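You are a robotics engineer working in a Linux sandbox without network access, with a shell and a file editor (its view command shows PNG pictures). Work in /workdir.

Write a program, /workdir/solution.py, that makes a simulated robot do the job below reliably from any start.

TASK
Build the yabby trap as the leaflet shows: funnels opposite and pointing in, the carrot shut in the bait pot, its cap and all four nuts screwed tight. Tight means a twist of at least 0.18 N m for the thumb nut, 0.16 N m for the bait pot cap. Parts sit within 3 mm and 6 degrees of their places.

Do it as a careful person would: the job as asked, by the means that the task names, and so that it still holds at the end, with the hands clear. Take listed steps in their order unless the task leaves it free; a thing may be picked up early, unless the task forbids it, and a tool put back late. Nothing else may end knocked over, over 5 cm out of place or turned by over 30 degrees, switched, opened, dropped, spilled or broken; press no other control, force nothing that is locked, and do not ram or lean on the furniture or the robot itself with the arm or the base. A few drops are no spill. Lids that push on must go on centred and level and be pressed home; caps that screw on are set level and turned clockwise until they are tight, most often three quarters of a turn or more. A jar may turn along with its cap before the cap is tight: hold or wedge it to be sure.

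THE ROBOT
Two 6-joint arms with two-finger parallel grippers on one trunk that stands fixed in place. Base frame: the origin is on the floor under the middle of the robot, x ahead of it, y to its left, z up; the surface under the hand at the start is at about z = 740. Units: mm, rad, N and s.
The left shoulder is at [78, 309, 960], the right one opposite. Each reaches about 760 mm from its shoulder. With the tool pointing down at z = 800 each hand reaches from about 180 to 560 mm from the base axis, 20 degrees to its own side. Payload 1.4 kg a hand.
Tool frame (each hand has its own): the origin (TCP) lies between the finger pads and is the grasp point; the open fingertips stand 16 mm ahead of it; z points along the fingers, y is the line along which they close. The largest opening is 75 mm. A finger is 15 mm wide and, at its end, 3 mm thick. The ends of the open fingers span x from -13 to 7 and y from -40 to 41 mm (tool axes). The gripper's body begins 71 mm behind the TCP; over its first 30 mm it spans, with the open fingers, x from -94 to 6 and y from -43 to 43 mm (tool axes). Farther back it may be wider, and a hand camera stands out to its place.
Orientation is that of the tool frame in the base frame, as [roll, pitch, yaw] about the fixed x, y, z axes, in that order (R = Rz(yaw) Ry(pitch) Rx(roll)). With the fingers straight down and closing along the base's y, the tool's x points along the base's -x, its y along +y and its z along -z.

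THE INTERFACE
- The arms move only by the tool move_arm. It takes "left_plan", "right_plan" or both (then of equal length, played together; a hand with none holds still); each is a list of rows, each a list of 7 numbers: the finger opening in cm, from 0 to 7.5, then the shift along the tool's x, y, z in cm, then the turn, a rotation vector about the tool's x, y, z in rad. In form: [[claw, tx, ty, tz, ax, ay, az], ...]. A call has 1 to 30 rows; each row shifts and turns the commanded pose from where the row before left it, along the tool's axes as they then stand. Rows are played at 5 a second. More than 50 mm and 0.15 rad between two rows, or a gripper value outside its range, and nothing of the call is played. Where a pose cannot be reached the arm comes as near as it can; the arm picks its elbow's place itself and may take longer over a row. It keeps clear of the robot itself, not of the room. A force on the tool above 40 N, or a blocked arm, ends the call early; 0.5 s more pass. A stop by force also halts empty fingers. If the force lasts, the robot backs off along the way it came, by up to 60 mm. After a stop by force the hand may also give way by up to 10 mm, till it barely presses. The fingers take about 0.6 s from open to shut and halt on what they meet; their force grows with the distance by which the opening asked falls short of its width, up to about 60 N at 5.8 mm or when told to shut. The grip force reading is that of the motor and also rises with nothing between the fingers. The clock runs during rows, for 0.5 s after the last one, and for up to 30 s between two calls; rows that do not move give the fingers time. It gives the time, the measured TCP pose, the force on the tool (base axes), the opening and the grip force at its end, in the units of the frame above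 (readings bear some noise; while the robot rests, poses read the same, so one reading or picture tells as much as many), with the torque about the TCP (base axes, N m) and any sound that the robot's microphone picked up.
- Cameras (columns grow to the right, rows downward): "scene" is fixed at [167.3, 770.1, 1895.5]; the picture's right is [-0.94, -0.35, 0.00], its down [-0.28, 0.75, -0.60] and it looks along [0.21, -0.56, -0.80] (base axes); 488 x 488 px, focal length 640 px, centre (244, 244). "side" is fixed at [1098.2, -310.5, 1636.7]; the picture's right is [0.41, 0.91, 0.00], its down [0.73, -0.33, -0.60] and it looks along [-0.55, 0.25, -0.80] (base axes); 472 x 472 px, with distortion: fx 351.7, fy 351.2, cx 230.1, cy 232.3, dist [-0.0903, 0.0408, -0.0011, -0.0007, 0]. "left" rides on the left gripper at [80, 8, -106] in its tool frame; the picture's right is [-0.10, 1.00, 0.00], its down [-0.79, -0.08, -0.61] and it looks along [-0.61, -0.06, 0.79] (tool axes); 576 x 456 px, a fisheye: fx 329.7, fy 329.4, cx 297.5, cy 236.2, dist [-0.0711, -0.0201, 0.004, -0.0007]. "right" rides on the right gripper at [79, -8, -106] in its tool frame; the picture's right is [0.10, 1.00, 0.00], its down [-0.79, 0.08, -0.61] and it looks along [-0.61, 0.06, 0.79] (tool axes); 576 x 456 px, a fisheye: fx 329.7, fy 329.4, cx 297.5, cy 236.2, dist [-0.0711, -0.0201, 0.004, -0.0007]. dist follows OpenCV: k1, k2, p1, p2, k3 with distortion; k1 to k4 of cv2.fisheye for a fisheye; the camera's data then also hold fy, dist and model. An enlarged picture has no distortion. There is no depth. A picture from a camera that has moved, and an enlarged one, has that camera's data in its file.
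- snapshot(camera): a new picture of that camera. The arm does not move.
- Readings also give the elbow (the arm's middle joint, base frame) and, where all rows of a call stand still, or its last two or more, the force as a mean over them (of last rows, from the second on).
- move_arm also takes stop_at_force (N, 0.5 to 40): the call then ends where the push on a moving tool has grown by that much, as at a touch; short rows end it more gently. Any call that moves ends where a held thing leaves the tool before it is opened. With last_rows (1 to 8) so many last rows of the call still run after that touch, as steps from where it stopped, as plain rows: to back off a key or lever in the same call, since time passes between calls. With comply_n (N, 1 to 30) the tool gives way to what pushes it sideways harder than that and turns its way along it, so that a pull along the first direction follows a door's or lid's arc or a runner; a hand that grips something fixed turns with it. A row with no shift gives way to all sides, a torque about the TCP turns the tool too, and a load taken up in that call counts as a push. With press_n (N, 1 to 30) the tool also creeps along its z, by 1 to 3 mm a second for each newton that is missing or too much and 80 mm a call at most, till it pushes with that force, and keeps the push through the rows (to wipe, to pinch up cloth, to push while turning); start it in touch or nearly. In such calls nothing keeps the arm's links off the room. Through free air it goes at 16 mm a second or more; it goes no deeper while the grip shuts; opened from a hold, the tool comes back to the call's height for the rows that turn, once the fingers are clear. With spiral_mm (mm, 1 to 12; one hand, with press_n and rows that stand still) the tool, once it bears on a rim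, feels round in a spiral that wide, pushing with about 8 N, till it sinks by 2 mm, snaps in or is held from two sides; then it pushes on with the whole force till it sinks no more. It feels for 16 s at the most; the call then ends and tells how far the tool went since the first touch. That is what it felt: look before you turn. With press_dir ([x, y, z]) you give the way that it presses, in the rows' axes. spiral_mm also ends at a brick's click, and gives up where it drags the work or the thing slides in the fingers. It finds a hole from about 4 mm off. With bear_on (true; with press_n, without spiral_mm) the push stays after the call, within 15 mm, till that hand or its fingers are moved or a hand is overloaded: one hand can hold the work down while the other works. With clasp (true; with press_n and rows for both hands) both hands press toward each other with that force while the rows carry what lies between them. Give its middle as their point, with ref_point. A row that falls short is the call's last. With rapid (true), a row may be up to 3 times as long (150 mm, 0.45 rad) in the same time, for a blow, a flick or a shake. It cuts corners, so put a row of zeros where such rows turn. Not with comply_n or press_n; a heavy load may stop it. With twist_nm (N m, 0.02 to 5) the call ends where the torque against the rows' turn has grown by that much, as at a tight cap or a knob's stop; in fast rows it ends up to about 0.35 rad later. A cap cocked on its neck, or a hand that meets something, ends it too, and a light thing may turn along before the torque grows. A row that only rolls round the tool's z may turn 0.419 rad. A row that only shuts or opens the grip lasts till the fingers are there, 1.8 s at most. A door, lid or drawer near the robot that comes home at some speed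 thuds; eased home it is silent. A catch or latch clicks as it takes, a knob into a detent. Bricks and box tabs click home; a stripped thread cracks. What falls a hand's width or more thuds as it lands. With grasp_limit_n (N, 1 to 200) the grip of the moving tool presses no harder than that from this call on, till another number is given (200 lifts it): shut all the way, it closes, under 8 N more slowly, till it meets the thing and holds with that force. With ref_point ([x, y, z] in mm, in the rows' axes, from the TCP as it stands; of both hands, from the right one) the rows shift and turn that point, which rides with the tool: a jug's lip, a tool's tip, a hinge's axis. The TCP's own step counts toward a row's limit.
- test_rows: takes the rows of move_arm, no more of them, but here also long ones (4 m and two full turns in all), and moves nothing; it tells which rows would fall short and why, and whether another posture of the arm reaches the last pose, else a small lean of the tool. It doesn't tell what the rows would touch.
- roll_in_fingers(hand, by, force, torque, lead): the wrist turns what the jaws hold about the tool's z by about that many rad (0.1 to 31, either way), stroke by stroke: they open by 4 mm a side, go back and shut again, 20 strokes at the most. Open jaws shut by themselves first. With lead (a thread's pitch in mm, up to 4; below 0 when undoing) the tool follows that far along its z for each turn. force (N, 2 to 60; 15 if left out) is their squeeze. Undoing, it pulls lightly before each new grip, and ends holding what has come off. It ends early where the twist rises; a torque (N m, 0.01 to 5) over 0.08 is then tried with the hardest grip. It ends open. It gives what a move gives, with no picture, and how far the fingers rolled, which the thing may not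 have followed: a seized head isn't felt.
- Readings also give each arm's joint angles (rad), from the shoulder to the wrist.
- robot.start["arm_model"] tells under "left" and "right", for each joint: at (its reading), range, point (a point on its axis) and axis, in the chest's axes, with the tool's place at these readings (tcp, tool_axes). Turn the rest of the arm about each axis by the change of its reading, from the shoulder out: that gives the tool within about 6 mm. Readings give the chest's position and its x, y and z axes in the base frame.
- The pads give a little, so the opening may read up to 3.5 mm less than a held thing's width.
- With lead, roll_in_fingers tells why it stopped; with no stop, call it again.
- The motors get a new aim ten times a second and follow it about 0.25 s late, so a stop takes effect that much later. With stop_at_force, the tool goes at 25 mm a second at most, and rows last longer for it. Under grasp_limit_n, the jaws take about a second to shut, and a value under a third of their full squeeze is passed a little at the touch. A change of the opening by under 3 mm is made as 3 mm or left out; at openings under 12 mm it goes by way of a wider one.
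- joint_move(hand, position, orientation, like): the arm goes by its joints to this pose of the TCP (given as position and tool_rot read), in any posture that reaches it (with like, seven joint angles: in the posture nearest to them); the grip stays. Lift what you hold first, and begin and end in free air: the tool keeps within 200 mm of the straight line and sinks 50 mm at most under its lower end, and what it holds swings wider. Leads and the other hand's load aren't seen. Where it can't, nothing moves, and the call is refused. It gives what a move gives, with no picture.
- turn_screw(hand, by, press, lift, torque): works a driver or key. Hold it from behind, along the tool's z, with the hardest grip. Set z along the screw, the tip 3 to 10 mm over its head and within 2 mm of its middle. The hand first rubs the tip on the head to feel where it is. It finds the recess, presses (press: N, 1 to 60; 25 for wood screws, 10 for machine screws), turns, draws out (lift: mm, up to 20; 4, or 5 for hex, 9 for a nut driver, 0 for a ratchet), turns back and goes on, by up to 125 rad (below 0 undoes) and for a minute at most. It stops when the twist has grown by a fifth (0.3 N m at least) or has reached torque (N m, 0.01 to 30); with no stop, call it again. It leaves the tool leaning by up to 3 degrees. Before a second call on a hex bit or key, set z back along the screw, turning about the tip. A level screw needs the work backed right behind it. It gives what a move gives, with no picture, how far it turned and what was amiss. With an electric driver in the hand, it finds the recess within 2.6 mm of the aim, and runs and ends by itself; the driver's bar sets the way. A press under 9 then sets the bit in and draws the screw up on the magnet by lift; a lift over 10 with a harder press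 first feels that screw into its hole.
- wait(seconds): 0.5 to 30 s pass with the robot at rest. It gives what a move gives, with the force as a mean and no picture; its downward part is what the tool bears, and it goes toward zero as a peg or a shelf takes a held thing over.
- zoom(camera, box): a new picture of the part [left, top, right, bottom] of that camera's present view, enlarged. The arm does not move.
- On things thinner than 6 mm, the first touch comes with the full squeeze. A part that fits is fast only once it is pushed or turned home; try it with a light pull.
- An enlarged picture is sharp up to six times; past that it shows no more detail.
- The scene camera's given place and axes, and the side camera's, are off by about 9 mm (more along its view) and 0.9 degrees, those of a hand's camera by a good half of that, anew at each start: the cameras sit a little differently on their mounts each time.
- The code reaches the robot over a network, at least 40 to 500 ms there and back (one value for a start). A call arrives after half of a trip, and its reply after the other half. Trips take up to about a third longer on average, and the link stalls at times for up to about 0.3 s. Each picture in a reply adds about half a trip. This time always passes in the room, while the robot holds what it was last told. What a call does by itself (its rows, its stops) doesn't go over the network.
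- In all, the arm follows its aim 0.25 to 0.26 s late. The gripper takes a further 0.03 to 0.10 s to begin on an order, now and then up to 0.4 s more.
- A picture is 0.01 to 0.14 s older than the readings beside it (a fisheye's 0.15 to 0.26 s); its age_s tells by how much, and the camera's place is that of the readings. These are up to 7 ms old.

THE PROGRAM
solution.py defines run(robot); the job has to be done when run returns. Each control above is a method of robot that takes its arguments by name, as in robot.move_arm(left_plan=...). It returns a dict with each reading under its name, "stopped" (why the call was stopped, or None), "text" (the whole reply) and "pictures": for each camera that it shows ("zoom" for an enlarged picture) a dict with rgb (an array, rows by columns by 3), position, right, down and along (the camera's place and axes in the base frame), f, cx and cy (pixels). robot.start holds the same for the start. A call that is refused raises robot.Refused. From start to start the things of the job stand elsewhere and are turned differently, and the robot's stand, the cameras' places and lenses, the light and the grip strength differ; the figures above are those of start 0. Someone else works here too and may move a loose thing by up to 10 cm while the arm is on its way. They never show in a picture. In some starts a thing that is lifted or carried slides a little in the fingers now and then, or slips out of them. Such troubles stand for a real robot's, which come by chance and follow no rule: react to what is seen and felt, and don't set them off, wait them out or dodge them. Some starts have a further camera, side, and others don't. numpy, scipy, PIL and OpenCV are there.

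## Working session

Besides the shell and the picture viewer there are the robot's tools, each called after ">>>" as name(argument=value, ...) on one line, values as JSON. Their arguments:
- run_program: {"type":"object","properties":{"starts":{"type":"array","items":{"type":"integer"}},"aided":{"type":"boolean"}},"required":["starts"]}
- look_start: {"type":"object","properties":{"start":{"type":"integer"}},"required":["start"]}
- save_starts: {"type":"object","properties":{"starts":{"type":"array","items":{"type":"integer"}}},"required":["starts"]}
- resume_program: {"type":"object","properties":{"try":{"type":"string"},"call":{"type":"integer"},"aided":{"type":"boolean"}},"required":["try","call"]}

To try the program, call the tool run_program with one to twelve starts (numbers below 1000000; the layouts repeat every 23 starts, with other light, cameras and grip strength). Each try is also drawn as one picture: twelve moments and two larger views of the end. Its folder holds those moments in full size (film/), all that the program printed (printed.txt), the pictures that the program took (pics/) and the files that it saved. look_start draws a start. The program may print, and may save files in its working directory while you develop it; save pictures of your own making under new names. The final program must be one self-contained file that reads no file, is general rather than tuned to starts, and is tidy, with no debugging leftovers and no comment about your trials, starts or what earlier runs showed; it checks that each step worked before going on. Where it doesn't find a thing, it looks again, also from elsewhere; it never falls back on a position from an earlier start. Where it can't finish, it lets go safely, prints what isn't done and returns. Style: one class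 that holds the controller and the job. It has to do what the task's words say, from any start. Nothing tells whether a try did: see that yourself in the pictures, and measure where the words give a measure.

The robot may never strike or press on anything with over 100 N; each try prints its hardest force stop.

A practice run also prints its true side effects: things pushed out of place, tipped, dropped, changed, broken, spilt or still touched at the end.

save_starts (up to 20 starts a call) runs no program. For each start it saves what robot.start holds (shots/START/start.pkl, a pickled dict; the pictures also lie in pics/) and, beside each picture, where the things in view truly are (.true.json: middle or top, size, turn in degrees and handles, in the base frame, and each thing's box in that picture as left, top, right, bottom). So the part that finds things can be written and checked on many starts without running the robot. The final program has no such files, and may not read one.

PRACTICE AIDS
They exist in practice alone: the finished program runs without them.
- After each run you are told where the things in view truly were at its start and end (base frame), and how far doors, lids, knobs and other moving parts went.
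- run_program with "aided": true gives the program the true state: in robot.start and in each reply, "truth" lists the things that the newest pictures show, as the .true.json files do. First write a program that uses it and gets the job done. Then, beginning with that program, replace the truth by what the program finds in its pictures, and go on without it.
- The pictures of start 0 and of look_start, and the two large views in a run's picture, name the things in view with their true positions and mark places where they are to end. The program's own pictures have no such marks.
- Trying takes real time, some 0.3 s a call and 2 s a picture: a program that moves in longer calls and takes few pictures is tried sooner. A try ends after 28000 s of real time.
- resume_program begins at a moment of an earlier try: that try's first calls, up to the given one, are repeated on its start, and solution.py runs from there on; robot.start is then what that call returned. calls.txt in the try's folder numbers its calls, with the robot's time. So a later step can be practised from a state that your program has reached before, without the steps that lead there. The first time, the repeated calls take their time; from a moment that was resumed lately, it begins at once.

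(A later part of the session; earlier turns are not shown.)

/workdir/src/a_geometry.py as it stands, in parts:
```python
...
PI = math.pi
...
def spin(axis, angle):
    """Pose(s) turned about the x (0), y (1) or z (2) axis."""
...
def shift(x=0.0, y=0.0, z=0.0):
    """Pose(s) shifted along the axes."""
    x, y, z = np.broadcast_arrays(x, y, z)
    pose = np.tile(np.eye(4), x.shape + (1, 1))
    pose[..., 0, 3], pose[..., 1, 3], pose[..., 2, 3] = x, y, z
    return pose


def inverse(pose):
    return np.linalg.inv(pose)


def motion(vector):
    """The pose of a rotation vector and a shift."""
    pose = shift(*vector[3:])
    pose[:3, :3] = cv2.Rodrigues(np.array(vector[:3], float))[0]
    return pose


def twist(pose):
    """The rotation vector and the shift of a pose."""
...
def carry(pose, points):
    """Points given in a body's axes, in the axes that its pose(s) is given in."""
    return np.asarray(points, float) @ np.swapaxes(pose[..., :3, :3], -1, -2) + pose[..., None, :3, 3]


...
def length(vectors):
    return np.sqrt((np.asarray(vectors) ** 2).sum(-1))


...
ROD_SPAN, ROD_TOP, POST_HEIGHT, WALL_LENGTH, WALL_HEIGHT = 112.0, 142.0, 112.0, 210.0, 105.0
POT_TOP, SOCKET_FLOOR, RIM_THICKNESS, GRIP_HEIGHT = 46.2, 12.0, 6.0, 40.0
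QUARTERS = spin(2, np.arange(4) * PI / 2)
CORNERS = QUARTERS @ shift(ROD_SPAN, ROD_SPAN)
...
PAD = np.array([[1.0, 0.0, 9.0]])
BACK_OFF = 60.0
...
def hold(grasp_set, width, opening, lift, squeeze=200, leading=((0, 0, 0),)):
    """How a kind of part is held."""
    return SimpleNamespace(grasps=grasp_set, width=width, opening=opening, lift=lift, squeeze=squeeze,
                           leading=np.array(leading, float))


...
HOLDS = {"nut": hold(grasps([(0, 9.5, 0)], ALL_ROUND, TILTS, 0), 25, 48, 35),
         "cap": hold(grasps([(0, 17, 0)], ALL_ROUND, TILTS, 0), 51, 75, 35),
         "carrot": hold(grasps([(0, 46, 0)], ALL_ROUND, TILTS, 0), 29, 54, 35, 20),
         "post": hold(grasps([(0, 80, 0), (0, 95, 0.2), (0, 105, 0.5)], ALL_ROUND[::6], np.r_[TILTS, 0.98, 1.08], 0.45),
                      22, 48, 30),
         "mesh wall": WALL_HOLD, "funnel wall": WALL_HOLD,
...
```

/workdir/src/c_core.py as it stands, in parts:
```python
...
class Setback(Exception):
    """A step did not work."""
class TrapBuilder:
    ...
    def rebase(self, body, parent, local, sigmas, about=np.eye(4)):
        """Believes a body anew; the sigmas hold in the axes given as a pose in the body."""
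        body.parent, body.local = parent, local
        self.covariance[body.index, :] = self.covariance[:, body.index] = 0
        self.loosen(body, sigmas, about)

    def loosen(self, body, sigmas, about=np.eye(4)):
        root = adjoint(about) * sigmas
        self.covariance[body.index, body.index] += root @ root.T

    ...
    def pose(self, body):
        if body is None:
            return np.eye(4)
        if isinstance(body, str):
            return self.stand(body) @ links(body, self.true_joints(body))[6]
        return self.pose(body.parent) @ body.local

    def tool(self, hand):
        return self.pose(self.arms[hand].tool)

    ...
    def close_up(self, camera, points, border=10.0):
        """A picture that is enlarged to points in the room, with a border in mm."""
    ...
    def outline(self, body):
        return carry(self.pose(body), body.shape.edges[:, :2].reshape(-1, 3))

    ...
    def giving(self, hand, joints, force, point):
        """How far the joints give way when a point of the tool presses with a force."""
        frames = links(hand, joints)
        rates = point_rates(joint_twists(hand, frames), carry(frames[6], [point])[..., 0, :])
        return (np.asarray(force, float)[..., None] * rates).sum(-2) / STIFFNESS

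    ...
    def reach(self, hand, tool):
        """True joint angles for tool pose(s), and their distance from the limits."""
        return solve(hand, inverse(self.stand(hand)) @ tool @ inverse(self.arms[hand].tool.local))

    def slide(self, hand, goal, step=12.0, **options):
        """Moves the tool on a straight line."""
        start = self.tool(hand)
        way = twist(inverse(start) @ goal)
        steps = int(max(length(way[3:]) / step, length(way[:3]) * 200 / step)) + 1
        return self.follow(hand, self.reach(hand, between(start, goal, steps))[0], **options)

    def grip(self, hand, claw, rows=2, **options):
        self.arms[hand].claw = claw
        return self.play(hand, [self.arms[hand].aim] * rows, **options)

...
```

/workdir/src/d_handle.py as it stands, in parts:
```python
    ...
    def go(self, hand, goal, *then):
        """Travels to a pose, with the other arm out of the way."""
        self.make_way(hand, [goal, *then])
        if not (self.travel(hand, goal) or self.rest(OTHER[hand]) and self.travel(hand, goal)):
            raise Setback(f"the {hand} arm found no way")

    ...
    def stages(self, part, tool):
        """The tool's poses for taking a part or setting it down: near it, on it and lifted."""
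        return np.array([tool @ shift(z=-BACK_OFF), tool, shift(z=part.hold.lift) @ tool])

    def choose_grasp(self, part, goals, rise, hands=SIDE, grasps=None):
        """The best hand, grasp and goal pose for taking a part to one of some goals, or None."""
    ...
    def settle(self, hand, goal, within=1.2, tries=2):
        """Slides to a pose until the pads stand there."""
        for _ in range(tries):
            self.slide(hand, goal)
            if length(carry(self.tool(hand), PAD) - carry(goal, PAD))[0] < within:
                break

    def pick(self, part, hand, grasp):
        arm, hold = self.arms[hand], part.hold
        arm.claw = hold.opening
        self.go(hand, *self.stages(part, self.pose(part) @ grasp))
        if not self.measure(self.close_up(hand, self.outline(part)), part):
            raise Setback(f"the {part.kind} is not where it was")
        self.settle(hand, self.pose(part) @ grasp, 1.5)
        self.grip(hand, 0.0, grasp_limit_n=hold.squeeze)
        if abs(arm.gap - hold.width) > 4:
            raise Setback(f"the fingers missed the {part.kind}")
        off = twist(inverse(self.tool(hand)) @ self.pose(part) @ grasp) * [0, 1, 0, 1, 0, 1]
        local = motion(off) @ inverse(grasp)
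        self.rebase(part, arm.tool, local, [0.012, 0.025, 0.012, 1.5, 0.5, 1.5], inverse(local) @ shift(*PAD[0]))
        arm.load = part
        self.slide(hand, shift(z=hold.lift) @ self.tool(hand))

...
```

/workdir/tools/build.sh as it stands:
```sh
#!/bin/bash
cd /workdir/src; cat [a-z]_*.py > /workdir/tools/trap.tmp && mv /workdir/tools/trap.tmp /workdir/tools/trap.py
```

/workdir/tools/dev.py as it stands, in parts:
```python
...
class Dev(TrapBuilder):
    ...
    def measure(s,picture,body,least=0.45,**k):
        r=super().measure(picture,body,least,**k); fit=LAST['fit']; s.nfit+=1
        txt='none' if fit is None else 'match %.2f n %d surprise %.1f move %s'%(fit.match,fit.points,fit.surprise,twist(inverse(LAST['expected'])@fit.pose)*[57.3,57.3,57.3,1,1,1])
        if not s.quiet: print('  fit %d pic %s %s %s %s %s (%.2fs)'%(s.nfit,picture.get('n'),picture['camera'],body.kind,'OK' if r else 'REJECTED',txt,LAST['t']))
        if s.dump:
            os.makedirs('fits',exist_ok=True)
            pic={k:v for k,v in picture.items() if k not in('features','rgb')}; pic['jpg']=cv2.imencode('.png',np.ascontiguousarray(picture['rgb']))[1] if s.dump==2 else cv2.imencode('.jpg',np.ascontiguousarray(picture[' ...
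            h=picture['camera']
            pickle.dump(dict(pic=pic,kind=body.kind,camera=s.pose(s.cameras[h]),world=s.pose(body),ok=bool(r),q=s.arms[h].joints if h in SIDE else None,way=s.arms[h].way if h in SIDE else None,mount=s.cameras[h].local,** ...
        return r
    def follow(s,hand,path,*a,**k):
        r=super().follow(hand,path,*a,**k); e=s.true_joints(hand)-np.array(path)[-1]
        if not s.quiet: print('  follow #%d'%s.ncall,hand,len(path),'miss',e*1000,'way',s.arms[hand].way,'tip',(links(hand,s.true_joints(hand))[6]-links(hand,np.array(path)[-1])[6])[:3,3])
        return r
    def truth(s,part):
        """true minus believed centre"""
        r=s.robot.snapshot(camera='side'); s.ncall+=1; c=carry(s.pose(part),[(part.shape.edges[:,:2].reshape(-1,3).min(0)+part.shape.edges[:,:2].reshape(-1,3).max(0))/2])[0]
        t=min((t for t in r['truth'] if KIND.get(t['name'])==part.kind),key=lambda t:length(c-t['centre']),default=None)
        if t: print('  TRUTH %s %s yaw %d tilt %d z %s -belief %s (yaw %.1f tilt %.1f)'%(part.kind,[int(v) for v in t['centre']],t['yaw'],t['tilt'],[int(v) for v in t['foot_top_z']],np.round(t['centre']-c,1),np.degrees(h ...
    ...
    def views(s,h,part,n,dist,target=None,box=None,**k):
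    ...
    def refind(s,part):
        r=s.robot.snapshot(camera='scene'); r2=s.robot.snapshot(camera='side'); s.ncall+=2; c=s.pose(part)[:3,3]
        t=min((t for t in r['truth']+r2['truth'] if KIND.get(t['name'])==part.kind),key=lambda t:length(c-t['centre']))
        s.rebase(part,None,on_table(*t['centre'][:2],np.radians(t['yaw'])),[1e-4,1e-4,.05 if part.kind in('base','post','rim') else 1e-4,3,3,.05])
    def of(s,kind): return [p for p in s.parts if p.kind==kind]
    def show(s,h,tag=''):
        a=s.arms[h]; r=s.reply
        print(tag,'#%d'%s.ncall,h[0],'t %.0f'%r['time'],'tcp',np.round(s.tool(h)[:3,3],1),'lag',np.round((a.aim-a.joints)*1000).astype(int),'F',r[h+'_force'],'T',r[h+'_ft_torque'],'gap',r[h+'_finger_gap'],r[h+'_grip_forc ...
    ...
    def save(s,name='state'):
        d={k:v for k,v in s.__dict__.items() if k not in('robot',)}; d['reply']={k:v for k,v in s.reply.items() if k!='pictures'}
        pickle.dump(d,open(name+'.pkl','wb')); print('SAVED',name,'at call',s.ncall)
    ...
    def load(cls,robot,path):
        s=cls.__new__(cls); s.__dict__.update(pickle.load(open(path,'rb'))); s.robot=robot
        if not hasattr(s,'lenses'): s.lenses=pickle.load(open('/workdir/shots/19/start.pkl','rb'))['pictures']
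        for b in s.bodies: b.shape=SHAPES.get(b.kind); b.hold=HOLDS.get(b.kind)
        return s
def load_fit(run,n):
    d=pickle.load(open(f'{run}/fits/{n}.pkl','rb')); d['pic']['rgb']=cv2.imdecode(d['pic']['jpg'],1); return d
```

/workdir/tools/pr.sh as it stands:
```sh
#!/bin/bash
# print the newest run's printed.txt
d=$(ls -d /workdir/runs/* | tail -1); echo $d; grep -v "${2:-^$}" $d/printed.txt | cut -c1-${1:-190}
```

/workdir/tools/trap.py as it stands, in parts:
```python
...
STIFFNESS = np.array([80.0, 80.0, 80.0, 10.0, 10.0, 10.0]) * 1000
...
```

```bash
cd /workdir; python3 - <<'E'
p='src/a_geometry.py'; s=open(p).read()
s=s.replace("POT_TOP, SOCKET_FLOOR, RIM_THICKNESS, GRIP_HEIGHT = 46.2, 12.0, 6.0, 40.0","POT_TOP, SOCKET_FLOOR, RIM_THICKNESS, GRIP_HEIGHT = 46.2, 10.0, 6.0, 40.0")
open(p,'w').write(s)
p='src/d_handle.py'; s=open(p).read()
i=s.index("    def pick(self")
s=s[:i]+'''    def see(self, hand, part):
        """Measures a part in a close picture of it."""
        return self.measure(self.close_up(hand, self.outline(part)), part)

    def pick(self, part, hand, grasp):
        arm, hold = self.arms[hand], part.hold
        arm.claw = hold.opening
        self.go(hand, *self.stages(part, self.pose(part) @ grasp))
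        for _ in range(3):
            if not self.see(hand, part):
                raise Setback(f"the {part.kind} is not where it was")
            off = twist(inverse(self.tool(hand)) @ self.pose(part) @ grasp)
            if length(off[3:] / [3, 2, 3]) < 1:
                break
            self.settle(hand, self.pose(part) @ grasp, 2)
        self.grip(hand, 0.0, grasp_limit_n=hold.squeeze)
        if abs(arm.gap - hold.width) > 4:
            raise Setback(f"the fingers missed the {part.kind}")
        off = twist(inverse(self.tool(hand)) @ self.pose(part) @ grasp) * [0, 1, 0, 1, 0, 1]
        local = motion(off) @ inverse(grasp)
        self.rebase(part, arm.tool, local, [0.012, 0.025, 0.012, 1.2, 0.5, 1.2], inverse(local) @ shift(*PAD[0]))
        arm.load = part
        self.slide(hand, shift(z=hold.lift) @ self.tool(hand))

    def let_go(self, hand, parent, local, sigmas):
        arm = self.arms[hand]
        self.slide(hand, self.tool(hand), free=False, rest=0)
        part, arm.load = arm.load, None
        self.grip(hand, part.hold.opening, grasp_limit_n=200)
        self.rebase(part, parent, local, sigmas)
        self.slide(hand, self.tool(hand) @ shift(z=-BACK_OFF), step=18, rest=0)

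    def holding_at(self, hand, pose):
        """The tool's pose that puts its load at a pose."""
        return pose @ inverse(self.arms[hand].load.local)

    def misses(self, part, goal):
        """How far the leading points of a part are from their places at a goal."""
        return carry(self.pose(part), part.hold.leading) - carry(goal, part.hold.leading)

    def wiggle(self, hand, goal, radius, force, swing=0.0):
        """Circles the load about a pose while pressing it straight down; gives its misses."""
        part, time = self.arms[hand].load, np.linspace(0, 1, 29)[1:] if radius else np.ones(1)
        size = np.minimum(1, np.minimum(4 * time, 3 * (1 - time)))
        across, along = size * np.cos(6 * PI * time), size * np.sin(6 * PI * time)
        poses = shift(radius * across, radius * along) @ goal @ spin(2, swing * size * np.sin(10 * PI * time))
        path = self.reach(hand, self.holding_at(hand, poses))[0]
        forces = force * np.c_[-along / 4, across / 4, -np.ones(len(time))]
        self.follow(hand, path, free=False, push=self.giving(hand, path, forces, part.local[:3, 3]))
        return self.misses(part, goal)

    def aim_at(self, hand, goal):
        """Measures the load and what is built so far in the hand's own pictures."""
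        part = self.arms[hand].load
        around = carry(goal, part.hold.leading)[:, None] + np.array(list(itertools.product((-20, 20), repeat=3)))
        seen = False
        for picture in (self.picture(hand), self.close_up(hand, around.reshape(-1, 3))):
            self.measure(picture, self.base)
            seen = self.measure(picture, part) or seen
        return seen

    def insert(self, hand, seat, contact):
        """Feels the load into its seat on the base; it first touches at the height of contact."""
        part = self.arms[hand].load

        def at(height):
            return self.pose(self.base) @ shift(z=height - seat[2, 3]) @ seat

        self.go(hand, self.holding_at(hand, at(contact + 25)))
        for _ in range(4):
            self.settle(hand, self.holding_at(hand, at(contact + 11)), 3)
            self.aim_at(hand, at(contact))
            self.slide(hand, self.holding_at(hand, at(contact - 2)), step=4, free=False)
            for radius in (0, 2, 3.5, 5):
                miss = self.wiggle(hand, at(contact), radius, 2.0, part.hold.swing * radius)
                print('  wiggle', radius, miss.ravel())
                if miss[:, 2].max() < -4.5:
                    break
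            if miss[:, 2].max() < -4.5 and length(miss[:, :2]).max() < 6:
                break
            self.slide(hand, shift(z=12 - miss[:, 2].min()) @ self.tool(hand), step=8, rest=0, free=False)
        else:
            raise Setback(f"the {part.kind} did not go in")
        self.slide(hand, self.holding_at(hand, at(seat[2, 3])), step=8, free=False)
        for radius in (0, 1.5, 3):
            miss = self.wiggle(hand, at(seat[2, 3]), radius, 4.0, 0.02 * radius)
            print('  seat', radius, miss.ravel())
            if miss[:, 2].max() < 2.5:
                break
'''
open(p,'w').write(s)
p='src/a_geometry.py'; s=open(p).read()
s=s.replace('''                           leading=np.array(leading, float))''','''                           leading=np.array(leading, float), swing=0.7 / length(leading).max() if len(leading) > 1 else 0)''')
open(p,'w').write(s)
p='tools/dev.py'; s=open(p).read()
s=s.replace("b.hold=HOLDS.get(b.kind)\n","b.hold=HOLDS.get(b.kind)\n        s.base=s.of('base')[0]\n")
s=s.replace("        if not s.quiet: print('  follow #%d'","        if s.quiet is None: print('  follow #%d'").replace("if not s.quiet: print('  fit","if not s.quiet: print('  fit")
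s=s.replace("    def of(s,kind)","""    def dpick(s,part,goals,rise,**k):
        for i in range(2):
            ch=s.choose_grasp(part,goals,rise,**k); h=ch.hand
            print('PICK',part.kind,h,'from',s.pose(part)[:2,3],'to',ch.goal[:3,3],'tilt %.0f'%np.degrees(np.arccos(-ch.grasp[2,2])),'at',ch.grasp[:3,3])
            try: s.pick(part,h,ch.grasp); return ch
            except Setback as e:
                print(e); s.grip(h,part.hold.opening); s.slide(h,s.tool(h)@shift(z=-60)); s.refind(part)
    def of(s,kind)""")
open(p,'w').write(s)
E
tools/build.sh
cat > solution.py <<'E'
import sys; sys.path.insert(0,'/workdir/tools')
from dev import *
def run(robot):
    np.set_printoptions(precision=1)
    s=Dev.load(robot,'/workdir/runs/011_start19/s0.pkl'); base=s.base
    posts=sorted(s.of('post'),key=lambda p:s.pose(p)[0,3])
    corners=sorted(CORNERS,key=lambda c:(s.pose(base)@c)[1,3])
    for n,(part,corner) in enumerate(zip(posts,corners)):
        ch=s.dpick(part,s.pose(base)@corner@shift(z=SOCKET_FLOOR)@QUARTERS,142,hands=['left']); h=ch.hand
        seat=inverse(s.pose(base))@ch.goal; seat=min((corner@shift(z=SOCKET_FLOOR)@QUARTERS),key=lambda m:abs(m-seat)[:3,:3].sum())
        s.insert(h,seat,ROD_TOP); s.show(h); s.truth(part)
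        s.let_go(h,base,seat,[.004,.004,.03,.4,.4,2]); s.see(h,part); s.truth(part)
    s.truth(base)
    s.save('posts')
E
```

```text
(no output)
```

>>> resume_program(try="011_start19", call=18, aided=true)

```text
start 19: the program crashed; ended at 255 s after 94 calls; force stops 0; side effects: yt post1 is still touched; picture: runs/021_start19/film.png
truly, at the start (base frame, mm): yabby trap base middle [301.0, 7.0, 811.0], turned -177.0 degrees; corner post middle [362.0, 451.0, 796.0], turned -102.0 degrees; mesh wall middle [556.0, 143.0, 800.0], turned 2.0 degrees; corner post middle [420.0, 386.0, 796.0], turned -99.0 degrees; mesh wall middle [554.0, 197.0, 800.0], turned 2.0 degrees; corner post middle [465.0, 511.0, 796.0], turned -89.0 degrees; funnel wall middle [551.0, 260.0, 800.0], turned 2.0 degrees; corner post middle [354.0, 334.0, 796.0], turned -70.0 degrees; funnel wall middle [550.0, 314.0, 800.0], turned 2.0 degrees; carrot chunk middle [428.0, -336.0, 764.0], turned -105.0 degrees; top rim middle [767.0, -253.0, 764.0], turned -5.0 degrees; thumb nut middle [344.0, -422.0, 746.0], turned 110.0 degrees; thumb nut middle [302.0, -204.0, 746.0], turned 41.0 degrees; thumb nut middle [543.0, -369.0, 746.0], turned -108.0 degrees; thumb nut middle [521.0, -574.0, 746.0], turned -37.0 degrees; bait pot cap middle [497.0, -134.0, 752.0], turned -16.0 degrees
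truly, at the end (base frame, mm): yabby trap base middle [302.0, 7.0, 811.0], turned -177.0 degrees; corner post middle [418.0, -99.0, 806.0], turned -177.0 degrees; mesh wall middle [556.0, 143.0, 800.0], turned 2.0 degrees; corner post middle [185.0, 118.0, 951.0], turned -88.0 degrees; mesh wall middle [554.0, 197.0, 800.0], turned 2.0 degrees; corner post middle [465.0, 511.0, 796.0], turned -89.0 degrees; funnel wall middle [551.0, 260.0, 800.0], turned 2.0 degrees; corner post middle [194.0, -110.0, 806.0], turned -89.0 degrees; funnel wall middle [550.0, 314.0, 800.0], turned 2.0 degrees; carrot chunk middle [428.0, -336.0, 764.0], turned -105.0 degrees; top rim middle [767.0, -253.0, 764.0], turned -5.0 degrees; thumb nut middle [344.0, -422.0, 746.0], turned 110.0 degrees; thumb nut middle [302.0, -204.0, 746.0], turned 41.0 degrees; thumb nut middle [543.0, -369.0, 746.0], turned -108.0 degrees; thumb nut middle [521.0, -574.0, 746.0], turned -37.0 degrees; bait pot cap middle [497.0, -134.0, 752.0], turned -16.0 degrees
t post OK match 0.84 n 128 surprise 1.0 move [ 0.1 -0.4  0.3  0.9  0.6 -0.3] (0.16s)
  fit 28 pic 78 left base OK match 0.79 n 171 surprise 3.2 move [-0.1  0.  -0.1 -0.5 -0.2 -0.1] (0.01s)
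  fit 29 pic 78 left post OK match 0.86 n 152 surprise 1.6 move [-0.   0.   0.3 -0.2 -0.  -0. ] (0.01s)
  wiggle 0 [ 0.5 -0.3  0.7]
  wiggle 2 [-0.3  0.3 -3.1]
  wiggle 3.5 [-0.2  2.4  0.7]
  wiggle 5 [-3.9  2.5  0.4]
  fit 30 pic 86 left base OK match 0.83 n 151 surprise 0.9 move [-0.  -0.1  0.   0.1  0.  -0.3] (0.02s)
  fit 31 pic 86 left post OK match 0.82 n 129 surprise 0.6 move [ 0.   0.  -0.  -0.  -0.   0.1] (0.01s)
  fit 32 pic 87 left base OK match 0.79 n 174 surprise 2.6 move [-0.1  0.  -0.  -0.3 -0.3 -0. ] (0.02s)
  fit 33 pic 87 left post OK match 0.81 n 150 surprise 2.2 move [-0.   0.   0.1 -0.2  0.  -0. ] (0.01s)
  wiggle 0 [ 0.8 -0.5  0.7]
  wiggle 2 [-0.   0.5 -2. ]
  wiggle 3.5 [0.8 1.2 1.5]
  wiggle 5 [-2.4  0.6  0.6]
  fit 34 pic 96 left base OK match 0.84 n 155 surprise 1.8 move [ 0.1 -0.1 -0.1  0.8  0.6 -0. ] (0.01s)
  fit 35 pic 96 left post OK match 0.82 n 128 surprise 0.7 move [-0.  0. -0.  0. -0.  0.] (0.01s)
  fit 36 pic 97 left base OK match 0.78 n 173 surprise 2.4 move [-0.1  0.  -0.  -0.3 -0.2 -0. ] (0.02s)
  fit 37 pic 97 left post OK match 0.84 n 151 surprise 2.7 move [-0.   0.   0.  -0.2  0.  -0. ] (0.01s)
  wiggle 0 [ 0.9 -0.3  0.1]
  wiggle 2 [-0.3 -3.1  0.3]
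  wiggle 3.5 [0.2 1.4 1.1]
  wiggle 5 [-2.1  1.7  1.8]
  fit 38 pic 105 left base OK match 0.87 n 149 surprise 0.8 move [ 0.1  0.  -0.   0.   0.5  0.3] (0.01s)
  fit 39 pic 105 left post OK match 0.81 n 128 surprise 0.9 move [-0.  0. -0.  0. -0.  0.] (0.01s)
  fit 40 pic 106 left base OK match 0.80 n 168 surprise 3.0 move [-0.1  0.  -0.  -0.4 -0.3 -0. ] (0.02s)
  fit 41 pic 106 left post OK match 0.80 n 152 surprise 3.1 move [-0.   0.   0.  -0.2  0.  -0. ] (0.01s)
  wiggle 0 [-0.7  1.  -0.5]
  wiggle 2 [-1.4  1.  -1.5]
  wiggle 3.5 [-0.1  1.1  2.2]
  wiggle 5 [-0.7  3.7  0.7]
Traceback (most recent call last):
  File "solution.py", line 11, in run
    s.insert(h,seat,ROD_TOP); s.show(h); s.truth(part)
    ~~~~~~~~^^^^^^^^^^^^^^^^
  File "/workdir/tools/trap.py", line 1159, in insert
    raise Setback(f"the {part.kind} did not go in")
trap.Setback: the post did not go in
```

```bash
/workdir/tools/pr.sh 170 | tr -s ' '
```

```text
/workdir/runs/021_start19
PICK post left from [354. 334.] to [ 192.3 -109.3 750. ] tilt 30 at [-0. -3.6 88.3]
 fit 9 pic 20 left post OK match 0.64 n 228 surprise 1.3 move [ 0.2 0.3 -0.3 0.6 0.2 0. ] (0.27s)
 fit 10 pic 23 left post OK match 0.64 n 193 surprise 1.1 move [-0. -0. 0.2 0.1 0.4 -0.5] (0.25s)
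 fit 11 pic 29 left base OK match 0.88 n 165 surprise 1.9 move [ 0. 0.1 0.1 -1.7 -0.4 1.1] (0.02s)
 fit 12 pic 29 left post OK match 0.82 n 139 surprise 0.6 move [-0. -0.1 0.1 0.3 0.6 -0.1] (0.19s)
 fit 13 pic 30 left base OK match 0.90 n 175 surprise 2.5 move [ 0. 0.1 0. -0.5 -0.2 0.1] (0.02s)
 fit 14 pic 30 left post OK match 0.76 n 181 surprise 1.3 move [ 0. -0. 0.3 -0.1 -0.1 0. ] (0.01s)
 wiggle 0 [-0.9 0.7 -3.1]
 wiggle 2 [-1. 1.1 -9.5]
 seat 0 [-0.5 0.4 -0.3]
 #35 l t 83 tcp [ 189.2 -108.8 840.1] lag [ -7 19 13 0 -19 12] F [-1.5, -3.1, 4.1] T [0.08, -0.06, -0.05] gap 21.3 53.9
 TRUTH post [194, -110, 806] yaw -89 tilt 0 z [750, 862] -belief [ 2. -1.4 0.3] (yaw -88.2 tilt 0.1)
 fit 15 pic 40 left post OK match 0.84 n 74 surprise 1.3 move [ 0.3 0.1 -0.9 -0.3 -0.1 0.4] (0.21s)
 TRUTH post [194, -110, 806] yaw -89 tilt 0 z [750, 862] -belief [ 1.8 -1.1 -0.5] (yaw -88.7 tilt 0.2)
PICK post left from [362. 451.] to [ 416.3 -100.6 750. ] tilt 37 at [-0. -4.6 87.8]
 fit 16 pic 44 left post OK match 0.64 n 242 surprise 0.9 move [ 0.1 -0. -0. 0.1 2.1 0.3] (0.21s)
 fit 17 pic 47 left post OK match 0.56 n 215 surprise 1.8 move [ 0. 0. 0.4 -0.6 0.2 0.2] (0.23s)
 fit 18 pic 49 left post OK match 0.60 n 213 surprise 1.0 move [-0. -0. 0.2 -0. 0.1 -0.1] (0.02s)
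 fit 19 pic 55 left base OK match 0.84 n 49 surprise 0.9 move [ 0. -0. 0. -0. 0.3 -0.5] (0.01s)
 fit 20 pic 55 left post OK match 0.82 n 139 surprise 0.8 move [-0. 0.4 0. -0.4 0.1 0.4] (0.19s)
 fit 21 pic 56 left base OK match 0.84 n 107 surprise 2.7 move [-0.1 0. -0. -0.2 -0.4 -0. ] (0.01s)
 fit 22 pic 56 left post OK match 0.79 n 181 surprise 1.1 move [ 0. 0. 0.1 -0.2 -0. -0. ] (0.01s)
 wiggle 0 [-0.1 -0.8 0.4]
 wiggle 2 [ -1. 1.5 -10.6]
 seat 0 [-1.1 1.9 0.1]
 #61 l t 131 tcp [415.4 -93.4 837.3] lag [-1 33 13 10 9 -7] F [-2.2, 2.2, 4.7] T [0.09, 0.01, 0.03] gap 21.3 54.1
 TRUTH post [418, -99, 806] yaw -178 tilt 1 z [750, 862] -belief [ 2.7 -0. -0.1] (yaw -177.7 tilt 0.5)
 fit 23 pic 66 left post OK match 0.83 n 219 surprise 1.7 move [ 0.1 -0.1 -0. 0.9 -0.9 0.4] (0.24s)
 TRUTH post [418, -99, 806] yaw -177 tilt 0 z [750, 862] -belief [ 2. 1.1 -0.9] (yaw -177.8 tilt 0.1)
PICK post left from [420. 386.] to [183.7 114.7 750. ] tilt 10 at [-0. -0.6 89. ]
 fit 24 pic 69 left post OK match 0.75 n 180 surprise 1.3 move [ 0.1 0.1 -0.6 0. 0.3 0.6] (0.22s)
 fit 25 pic 71 left post OK match 0.67 n 145 surprise 0.9 move [-0. -0. -0.1 0.5 0.1 -0.1] (0.15s)
 fit 26 pic 77 left base OK match 0.84 n 151 surprise 1.0 move [-0. -0. 0. -0.5 -0.3 -0.1] (0.02s)
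 fit 27 pic 77 left post OK match 0.84 n 128 surprise 1.0 move [ 0.1 -0.4 0.3 0.9 0.6 -0.3] (0.16s)
 fit 28 pic 78 left base OK match 0.79 n 171 surprise 3.2 move [-0.1 0. -0.1 -0.5 -0.2 -0.1] (0.01s)
 fit 29 pic 78 left post OK match 0.86 n 152 surprise 1.6 move [-0. 0. 0.3 -0.2 -0. -0. ] (0.01s)
 wiggle 0 [ 0.5 -0.3 0.7]
 wiggle 2 [-0.3 0.3 -3.1]
 wiggle 3.5 [-0.2 2.4 0.7]
 wiggle 5 [-3.9 2.5 0.4]
 fit 30 pic 86 left base OK match 0.83 n 151 surprise 0.9 move [-0. -0.1 0. 0.1 0. -0.3] (0.02s)
 fit 31 pic 86 left post OK match 0.82 n 129 surprise 0.6 move [ 0. 0. -0. -0. -0. 0.1] (0.01s)
 fit 32 pic 87 left base OK match 0.79 n 174 surprise 2.6 move [-0.1 0. -0. -0.3 -0.3 -0. ] (0.02s)
 fit 33 pic 87 left post OK match 0.81 n 150 surprise 2.2 move [-0. 0. 0.1 -0.2 0. -0. ] (0.01s)
 wiggle 0 [ 0.8 -0.5 0.7]
 wiggle 2 [-0. 0.5 -2. ]
 wiggle 3.5 [0.8 1.2 1.5]
 wiggle 5 [-2.4 0.6 0.6]
 fit 34 pic 96 left base OK match 0.84 n 155 surprise 1.8 move [ 0.1 -0.1 -0.1 0.8 0.6 -0. ] (0.01s)
 fit 35 pic 96 left post OK match 0.82 n 128 surprise 0.7 move [-0. 0. -0. 0. -0. 0.] (0.01s)
 fit 36 pic 97 left base OK match 0.78 n 173 surprise 2.4 move [-0.1 0. -0. -0.3 -0.2 -0. ] (0.02s)
 fit 37 pic 97 left post OK match 0.84 n 151 surprise 2.7 move [-0. 0. 0. -0.2 0. -0. ] (0.01s)
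 wiggle 0 [ 0.9 -0.3 0.1]
 wiggle 2 [-0.3 -3.1 0.3]
 wiggle 3.5 [0.2 1.4 1.1]
 wiggle 5 [-2.1 1.7 1.8]
 fit 38 pic 105 left base OK match 0.87 n 149 surprise 0.8 move [ 0.1 0. -0. 0. 0.5 0.3] (0.01s)
 fit 39 pic 105 left post OK match 0.81 n 128 surprise 0.9 move [-0. 0. -0. 0. -0. 0.] (0.01s)
 fit 40 pic 106 left base OK match 0.80 n 168 surprise 3.0 move [-0.1 0. -0. -0.4 -0.3 -0. ] (0.02s)
 fit 41 pic 106 left post OK match 0.80 n 152 surprise 3.1 move [-0. 0. 0. -0.2 0. -0. ] (0.01s)
 wiggle 0 [-0.7 1. -0.5]
 wiggle 2 [-1.4 1. -1.5]
 wiggle 3.5 [-0.1 1.1 2.2]
 wiggle 5 [-0.7 3.7 0.7]
Traceback (most recent call last):
 File "solution.py", line 11, in run
 s.insert(h,seat,ROD_TOP); s.show(h); s.truth(part)
 ~~~~~~~~^^^^^^^^^^^^^^^^
 File "/workdir/tools/trap.py", line 1159, in insert
 raise Setback(f"the {part.kind} did not go in")
trap.Setback: the post did not go in
```

```bash
cd /workdir; python3 - <<'E'
p='src/d_handle.py'; s=open(p).read()
s=s.replace('''    def wiggle(self, hand, goal, radius, force, swing=0.0):
        """Circles the load about a pose while pressing it straight down; gives its misses."""
        part, time = self.arms[hand].load, np.linspace(0, 1, 29)[1:] if radius else np.ones(1)
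        size = np.minimum(1, np.minimum(4 * time, 3 * (1 - time)))
        across, along = size * np.cos(6 * PI * time), size * np.sin(6 * PI * time)
        poses = shift(radius * across, radius * along) @ goal @ spin(2, swing * size * np.sin(10 * PI * time))
        path = self.reach(hand, self.holding_at(hand, poses))[0]
        forces = force * np.c_[-along / 4, across / 4, -np.ones(len(time))]
        self.follow(hand, path, free=False, push=self.giving(hand, path, forces, part.local[:3, 3]))
        return self.misses(part, goal)
''','''    def light_push(self, hand, point):
        """The force that lets a point of the tool sink clearly when nothing bears it."""
        turning = self.giving(hand, self.arms[hand].joints, (0, 0, 1), point)
        return np.clip(11 / (turning ** 2 @ STIFFNESS), 2, 5)

    def wiggle(self, hand, goal, radius, swing=0.0, harder=0.0):
        """Circles the load about a pose while pressing it straight down; gives its misses."""
        part, time = self.arms[hand].load, np.linspace(0, 1, 29)[1:] if radius else np.ones(1)
        size = np.minimum(1, np.minimum(4 * time, 3 * (1 - time)))
        across, along = size * np.cos(6 * PI * time), size * np.sin(6 * PI * time)
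        sunk = min(self.misses(part, goal)[:, 2].mean(), 0)
        poses = shift(radius * across, radius * along, sunk) @ goal @ spin(2, swing * size * np.sin(10 * PI * time))
        path, point = self.reach(hand, self.holding_at(hand, poses))[0], part.local[:3, 3]
        forces = (self.light_push(hand, point) + harder) * np.c_[-along / 4, across / 4, -np.ones(len(time))]
        self.follow(hand, path, free=False, push=self.giving(hand, path, forces, point))
        return self.misses(part, goal)
''')
s=s.replace("self.wiggle(hand, at(contact), radius, 2.0, part.hold.swing * radius)","self.wiggle(hand, at(contact), radius, part.hold.swing * radius)")
s=s.replace("self.wiggle(hand, at(seat[2, 3]), radius, 4.0, 0.02 * radius)","self.wiggle(hand, at(seat[2, 3]), radius, 0.02 * radius, 2.0)")
s=s.replace('''        seen = False
        for picture''','''        seen = False
        self.loosen(part, [0.01, 0.03, 0.01, 1.0, 0.1, 2.0], inverse(part.local) @ shift(*PAD[0]))
        for picture''')
open(p,'w').write(s)
E
tools/build.sh
cat > solution.py <<'E'
import sys; sys.path.insert(0,'/workdir/tools')
from dev import *
def run(robot):
    np.set_printoptions(precision=1)
    s=Dev.load(robot,'/workdir/runs/011_start19/s0.pkl'); base=s.base
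    posts=sorted(s.of('post'),key=lambda p:s.pose(p)[0,3])
    corners=sorted(CORNERS,key=lambda c:(s.pose(base)@c)[1,3])
    for n,(part,corner) in enumerate(zip(posts,corners)):
        ch=s.dpick(part,s.pose(base)@corner@shift(z=SOCKET_FLOOR)@QUARTERS,142,hands=['left']); h=ch.hand
        seat=inverse(s.pose(base))@ch.goal; seat=min((corner@shift(z=SOCKET_FLOOR)@QUARTERS),key=lambda m:abs(m-seat)[:3,:3].sum())
        s.insert(h,seat,ROD_TOP); s.show(h); s.truth(part)
        s.let_go(h,base,seat,[.004,.004,.03,.4,.4,2]); s.see(h,part); s.truth(part)
    s.truth(base)
    s.save('posts')
    w=s.of('mesh wall')[0]
    s.views('left',w,4,(200,260),slopes=(.3,.6,.9,1.3))
    s.views('left',base,3,(150,),target=carry(s.pose(base)@corners[3],[[0,0,16]])[0],box=carry(s.pose(base)@corners[3],[[-40,-40,0],[40,40,40],[40,-40,0],[-40,40,40]]),slopes=(.6,.9,1.2))
E
```

```text
(no output)
```

>>> resume_program(try="011_start19", call=18, aided=true)

```text
start 19: the program ran to its end; ended at 262 s after 107 calls; force stops 0; side effects: none; picture: runs/022_start19/film.png
truly, at the start (base frame, mm): yabby trap base middle [301.0, 7.0, 811.0], turned -177.0 degrees; corner post middle [362.0, 451.0, 796.0], turned -102.0 degrees; mesh wall middle [556.0, 143.0, 800.0], turned 2.0 degrees; corner post middle [420.0, 386.0, 796.0], turned -99.0 degrees; mesh wall middle [554.0, 197.0, 800.0], turned 2.0 degrees; corner post middle [465.0, 511.0, 796.0], turned -89.0 degrees; funnel wall middle [551.0, 260.0, 800.0], turned 2.0 degrees; corner post middle [354.0, 334.0, 796.0], turned -70.0 degrees; funnel wall middle [550.0, 314.0, 800.0], turned 2.0 degrees; carrot chunk middle [428.0, -336.0, 764.0], turned -105.0 degrees; top rim middle [767.0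, -253.0, 764.0], turned -5.0 degrees; thumb nut middle [344.0, -422.0, 746.0], turned 110.0 degrees; thumb nut middle [302.0, -204.0, 746.0], turned 41.0 degrees; thumb nut middle [543.0, -369.0, 746.0], turned -108.0 degrees; thumb nut middle [521.0, -574.0, 746.0], turned -37.0 degrees; bait pot cap middle [497.0, -134.0, 752.0], turned -16.0 degrees
truly, at the end (base frame, mm): yabby trap base middle [307.0, 12.0, 811.0], turned 180.0 degrees; corner post middle [418.0, -101.0, 806.0], turned 179.0 degrees; mesh wall middle [556.0, 143.0, 800.0], turned 2.0 degrees; corner post middle [195.0, 124.0, 806.0], turned -90.0 degrees; mesh wall middle [554.0, 197.0, 800.0], turned 2.0 degrees; corner post middle [419.0, 124.0, 806.0], turned -88.0 degrees; funnel wall middle [551.0, 260.0, 800.0], turned 2.0 degrees; corner post middle [195.0, -99.0, 806.0], turned -91.0 degrees; funnel wall middle [550.0, 314.0, 800.0], turned 2.0 degrees; carrot chunk middle [428.0, -336.0, 764.0], turned -105.0 degrees; top rim middle [767.0, -253.0, 764.0], turned -5.0 degrees; thumb nut middle [344.0, -422.0, 746.0], turned 110.0 degrees; thumb nut middle [302.0, -204.0, 746.0], turned 41.0 degrees; thumb nut middle [543.0, -369.0, 746.0], turned -108.0 degrees; thumb nut middle [521.0, -574.0, 746.0], turned -37.0 degrees; bait pot cap middle [497.0, -134.0, 752.0], turned -16.0 degrees
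se 1.7 move [-0.1  0.1 -0.3 -0.2 -0.1 -0.1] (0.01s)
  wiggle 0 [ 0.   1.2 -3.4]
  wiggle 2 [ -0.7   1.3 -10.3]
  seat 0 [-1.3  0.2  0.3]
 #81 l t 177 tcp [183.1 115.1 839.4] lag [-11  10  13  -2  11 -13] F [-0.5, -2.8, 5.5] T [0.04, -0.05, 0.06] gap 21.3 54.3
  TRUTH post [184, 114, 806] yaw -87 tilt 0 z [750, 862] -belief [ 0.9 -1.  -0.3] (yaw -87.9 tilt 0.3)
  fit 29 pic 86 left post OK match 0.91 n 90 surprise 1.9 move [ 0.3 -0.1  0.5  0.1 -0.8  0.5] (0.18s)
  TRUTH post [184, 114, 806] yaw -87 tilt 0 z [750, 862] -belief [ 0.5 -0.9 -0.5] (yaw -87.3 tilt 0.3)
PICK post left from [465. 511.] to [407.9 123.3 750. ] tilt 30 at [-0.  -3.6 88.3]
  fit 30 pic 89 left post OK match 0.71 n 234 surprise 0.9 move [-0.  -0.  -0.1  1.2  1.2 -0.3] (0.20s)
  fit 31 pic 92 left post OK match 0.65 n 199 surprise 1.1 move [ 0.1  0.   0.2 -0.2  0.4  0.3] (0.19s)
  fit 32 pic 95 left post OK match 0.66 n 199 surprise 1.8 move [0.  0.  0.1 0.3 0.2 0. ] (0.01s)
  fit 33 pic 101 left base OK match 0.89 n 78 surprise 1.3 move [-0.1 -0.   0.1  0.1 -0.9 -0.3] (0.01s)
  fit 34 pic 101 left post OK match 0.90 n 136 surprise 0.8 move [ 0.2  0.5  0.4 -0.6 -0.2 -0.1] (0.16s)
  fit 35 pic 102 left base OK match 0.86 n 184 surprise 2.1 move [ 0.  -0.1  0.  -0.1 -0.2 -0.2] (0.01s)
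  fit 36 pic 102 left post OK match 0.87 n 163 surprise 1.1 move [ 0.1 -0.1 -0.  -0.   0.   0.1] (0.01s)
  wiggle 0 [-1.8  0.7 -3.2]
  wiggle 2 [-1.9 -0.4 -8.2]
  seat 0 [14.7 -2.5  4.6]
  seat 1.5 [14.5 -2.2  4.9]
  seat 3 [11.1 -0.2 -0.9]
 #109 l t 233 tcp [411.6 123.5 835. ] lag [ -4  22  10  78 -12   3] F [0.4, -0.2, 1.5] T [0.08, -0.2, -0.05] gap 21.3 54.0
  TRUTH post [419, 124, 806] yaw -87 tilt 0 z [750, 862] -belief [1.7 0.3 0.9] (yaw -87.4 tilt 1.7)
  fit 37 pic 114 left post OK match 0.52 n 168 surprise 4.8 move [-0.3  0.2 -0.   0.1  3.2  3.6] (0.22s)
  TRUTH post [419, 124, 806] yaw -88 tilt 0 z [750, 862] -belief [ 9.3 -0.2 -2.6] (yaw -87.9 tilt 0.5)
  TRUTH base [307, 12, 811] yaw 180 tilt 0 z [740, 882] -belief [6.3 3.9 0. ] (yaw -177.8 tilt 0.0)
SAVED posts at call 116
  fit 38 pic 118 left mesh wall OK match 0.79 n 143 surprise 2.5 move [-2.3  0.2 -0.3  0.4 -2.8 -2. ] (0.06s)
  fit 39 pic 120 left mesh wall OK match 0.94 n 65 surprise 2.7 move [-0.1  0.1 -0.2 -1.3 -2.5 -0.6] (0.05s)
  fit 40 pic 123 left mesh wall OK match 0.77 n 177 surprise 2.4 move [0.1 0.  0.2 0.1 2.4 0.3] (0.05s)
  fit 41 pic 125 left mesh wall OK match 0.95 n 89 surprise 2.1 move [-0.1  0.1 -0.1 -0.8 -1.  -1. ] (0.05s)
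```

```bash
/workdir/tools/pr.sh 170 'OK match' | tr -s ' '
```

```text
/workdir/runs/022_start19
PICK post left from [354. 334.] to [ 192.3 -109.3 750. ] tilt 30 at [-0. -3.6 88.3]
 wiggle 0 [-0.2 -1.5 -1.1]
 wiggle 2 [-0.1 -1.8 -0.8]
 wiggle 3.5 [-0.8 -1.5 -0.3]
 wiggle 5 [ -0.1 1.1 -10.2]
 seat 0 [ 0.1 0.7 -0.4]
 #36 l t 95 tcp [ 187.8 -108.6 837.7] lag [ 0 26 19 -2 -19 0] F [0.8, -4.7, 4.3] T [0.04, 0.02, 0.02] gap 21.3 54.0
 TRUTH post [195, -110, 806] yaw -88 tilt 0 z [750, 862] -belief [ 2.5 -1.6 0.4] (yaw -87.9 tilt 0.2)
 TRUTH post [195, -109, 806] yaw -88 tilt 0 z [750, 862] -belief [ 2.7 -0.1 -0.8] (yaw -88.1 tilt 0.2)
PICK post left from [362. 451.] to [ 416.3 -100.7 750. ] tilt 37 at [-0. -4.6 87.8]
 wiggle 0 [-1.5 1.4 -2.2]
 wiggle 2 [-2.1 0.6 -9.2]
 seat 0 [-1. 1.4 -0.1]
 #60 l t 140 tcp [415.5 -95.4 838.5] lag [-2 35 15 15 7 -9] F [0.8, -0.5, 4.7] T [0.14, 0.09, 0.06] gap 21.3 53.7
 TRUTH post [419, -100, 806] yaw -179 tilt 1 z [750, 862] -belief [ 3.5 -0.4 0.1] (yaw -177.9 tilt 0.5)
 TRUTH post [418, -100, 806] yaw -178 tilt 0 z [750, 862] -belief [ 2.1 0.2 -0.9] (yaw -178.4 tilt 0.1)
PICK post left from [420. 386.] to [183.6 114.7 750. ] tilt 10 at [-0. -0.6 89. ]
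 wiggle 0 [ 0. 1.2 -3.4]
 wiggle 2 [ -0.7 1.3 -10.3]
 seat 0 [-1.3 0.2 0.3]
 #81 l t 177 tcp [183.1 115.1 839.4] lag [-11 10 13 -2 11 -13] F [-0.5, -2.8, 5.5] T [0.04, -0.05, 0.06] gap 21.3 54.3
 TRUTH post [184, 114, 806] yaw -87 tilt 0 z [750, 862] -belief [ 0.9 -1. -0.3] (yaw -87.9 tilt 0.3)
 TRUTH post [184, 114, 806] yaw -87 tilt 0 z [750, 862] -belief [ 0.5 -0.9 -0.5] (yaw -87.3 tilt 0.3)
PICK post left from [465. 511.] to [407.9 123.3 750. ] tilt 30 at [-0. -3.6 88.3]
 wiggle 0 [-1.8 0.7 -3.2]
 wiggle 2 [-1.9 -0.4 -8.2]
 seat 0 [14.7 -2.5 4.6]
 seat 1.5 [14.5 -2.2 4.9]
 seat 3 [11.1 -0.2 -0.9]
 #109 l t 233 tcp [411.6 123.5 835. ] lag [ -4 22 10 78 -12 3] F [0.4, -0.2, 1.5] T [0.08, -0.2, -0.05] gap 21.3 54.0
 TRUTH post [419, 124, 806] yaw -87 tilt 0 z [750, 862] -belief [1.7 0.3 0.9] (yaw -87.4 tilt 1.7)
 TRUTH post [419, 124, 806] yaw -88 tilt 0 z [750, 862] -belief [ 9.3 -0.2 -2.6] (yaw -87.9 tilt 0.5)
 TRUTH base [307, 12, 811] yaw 180 tilt 0 z [740, 882] -belief [6.3 3.9 0. ] (yaw -177.8 tilt 0.0)
SAVED posts at call 116
```

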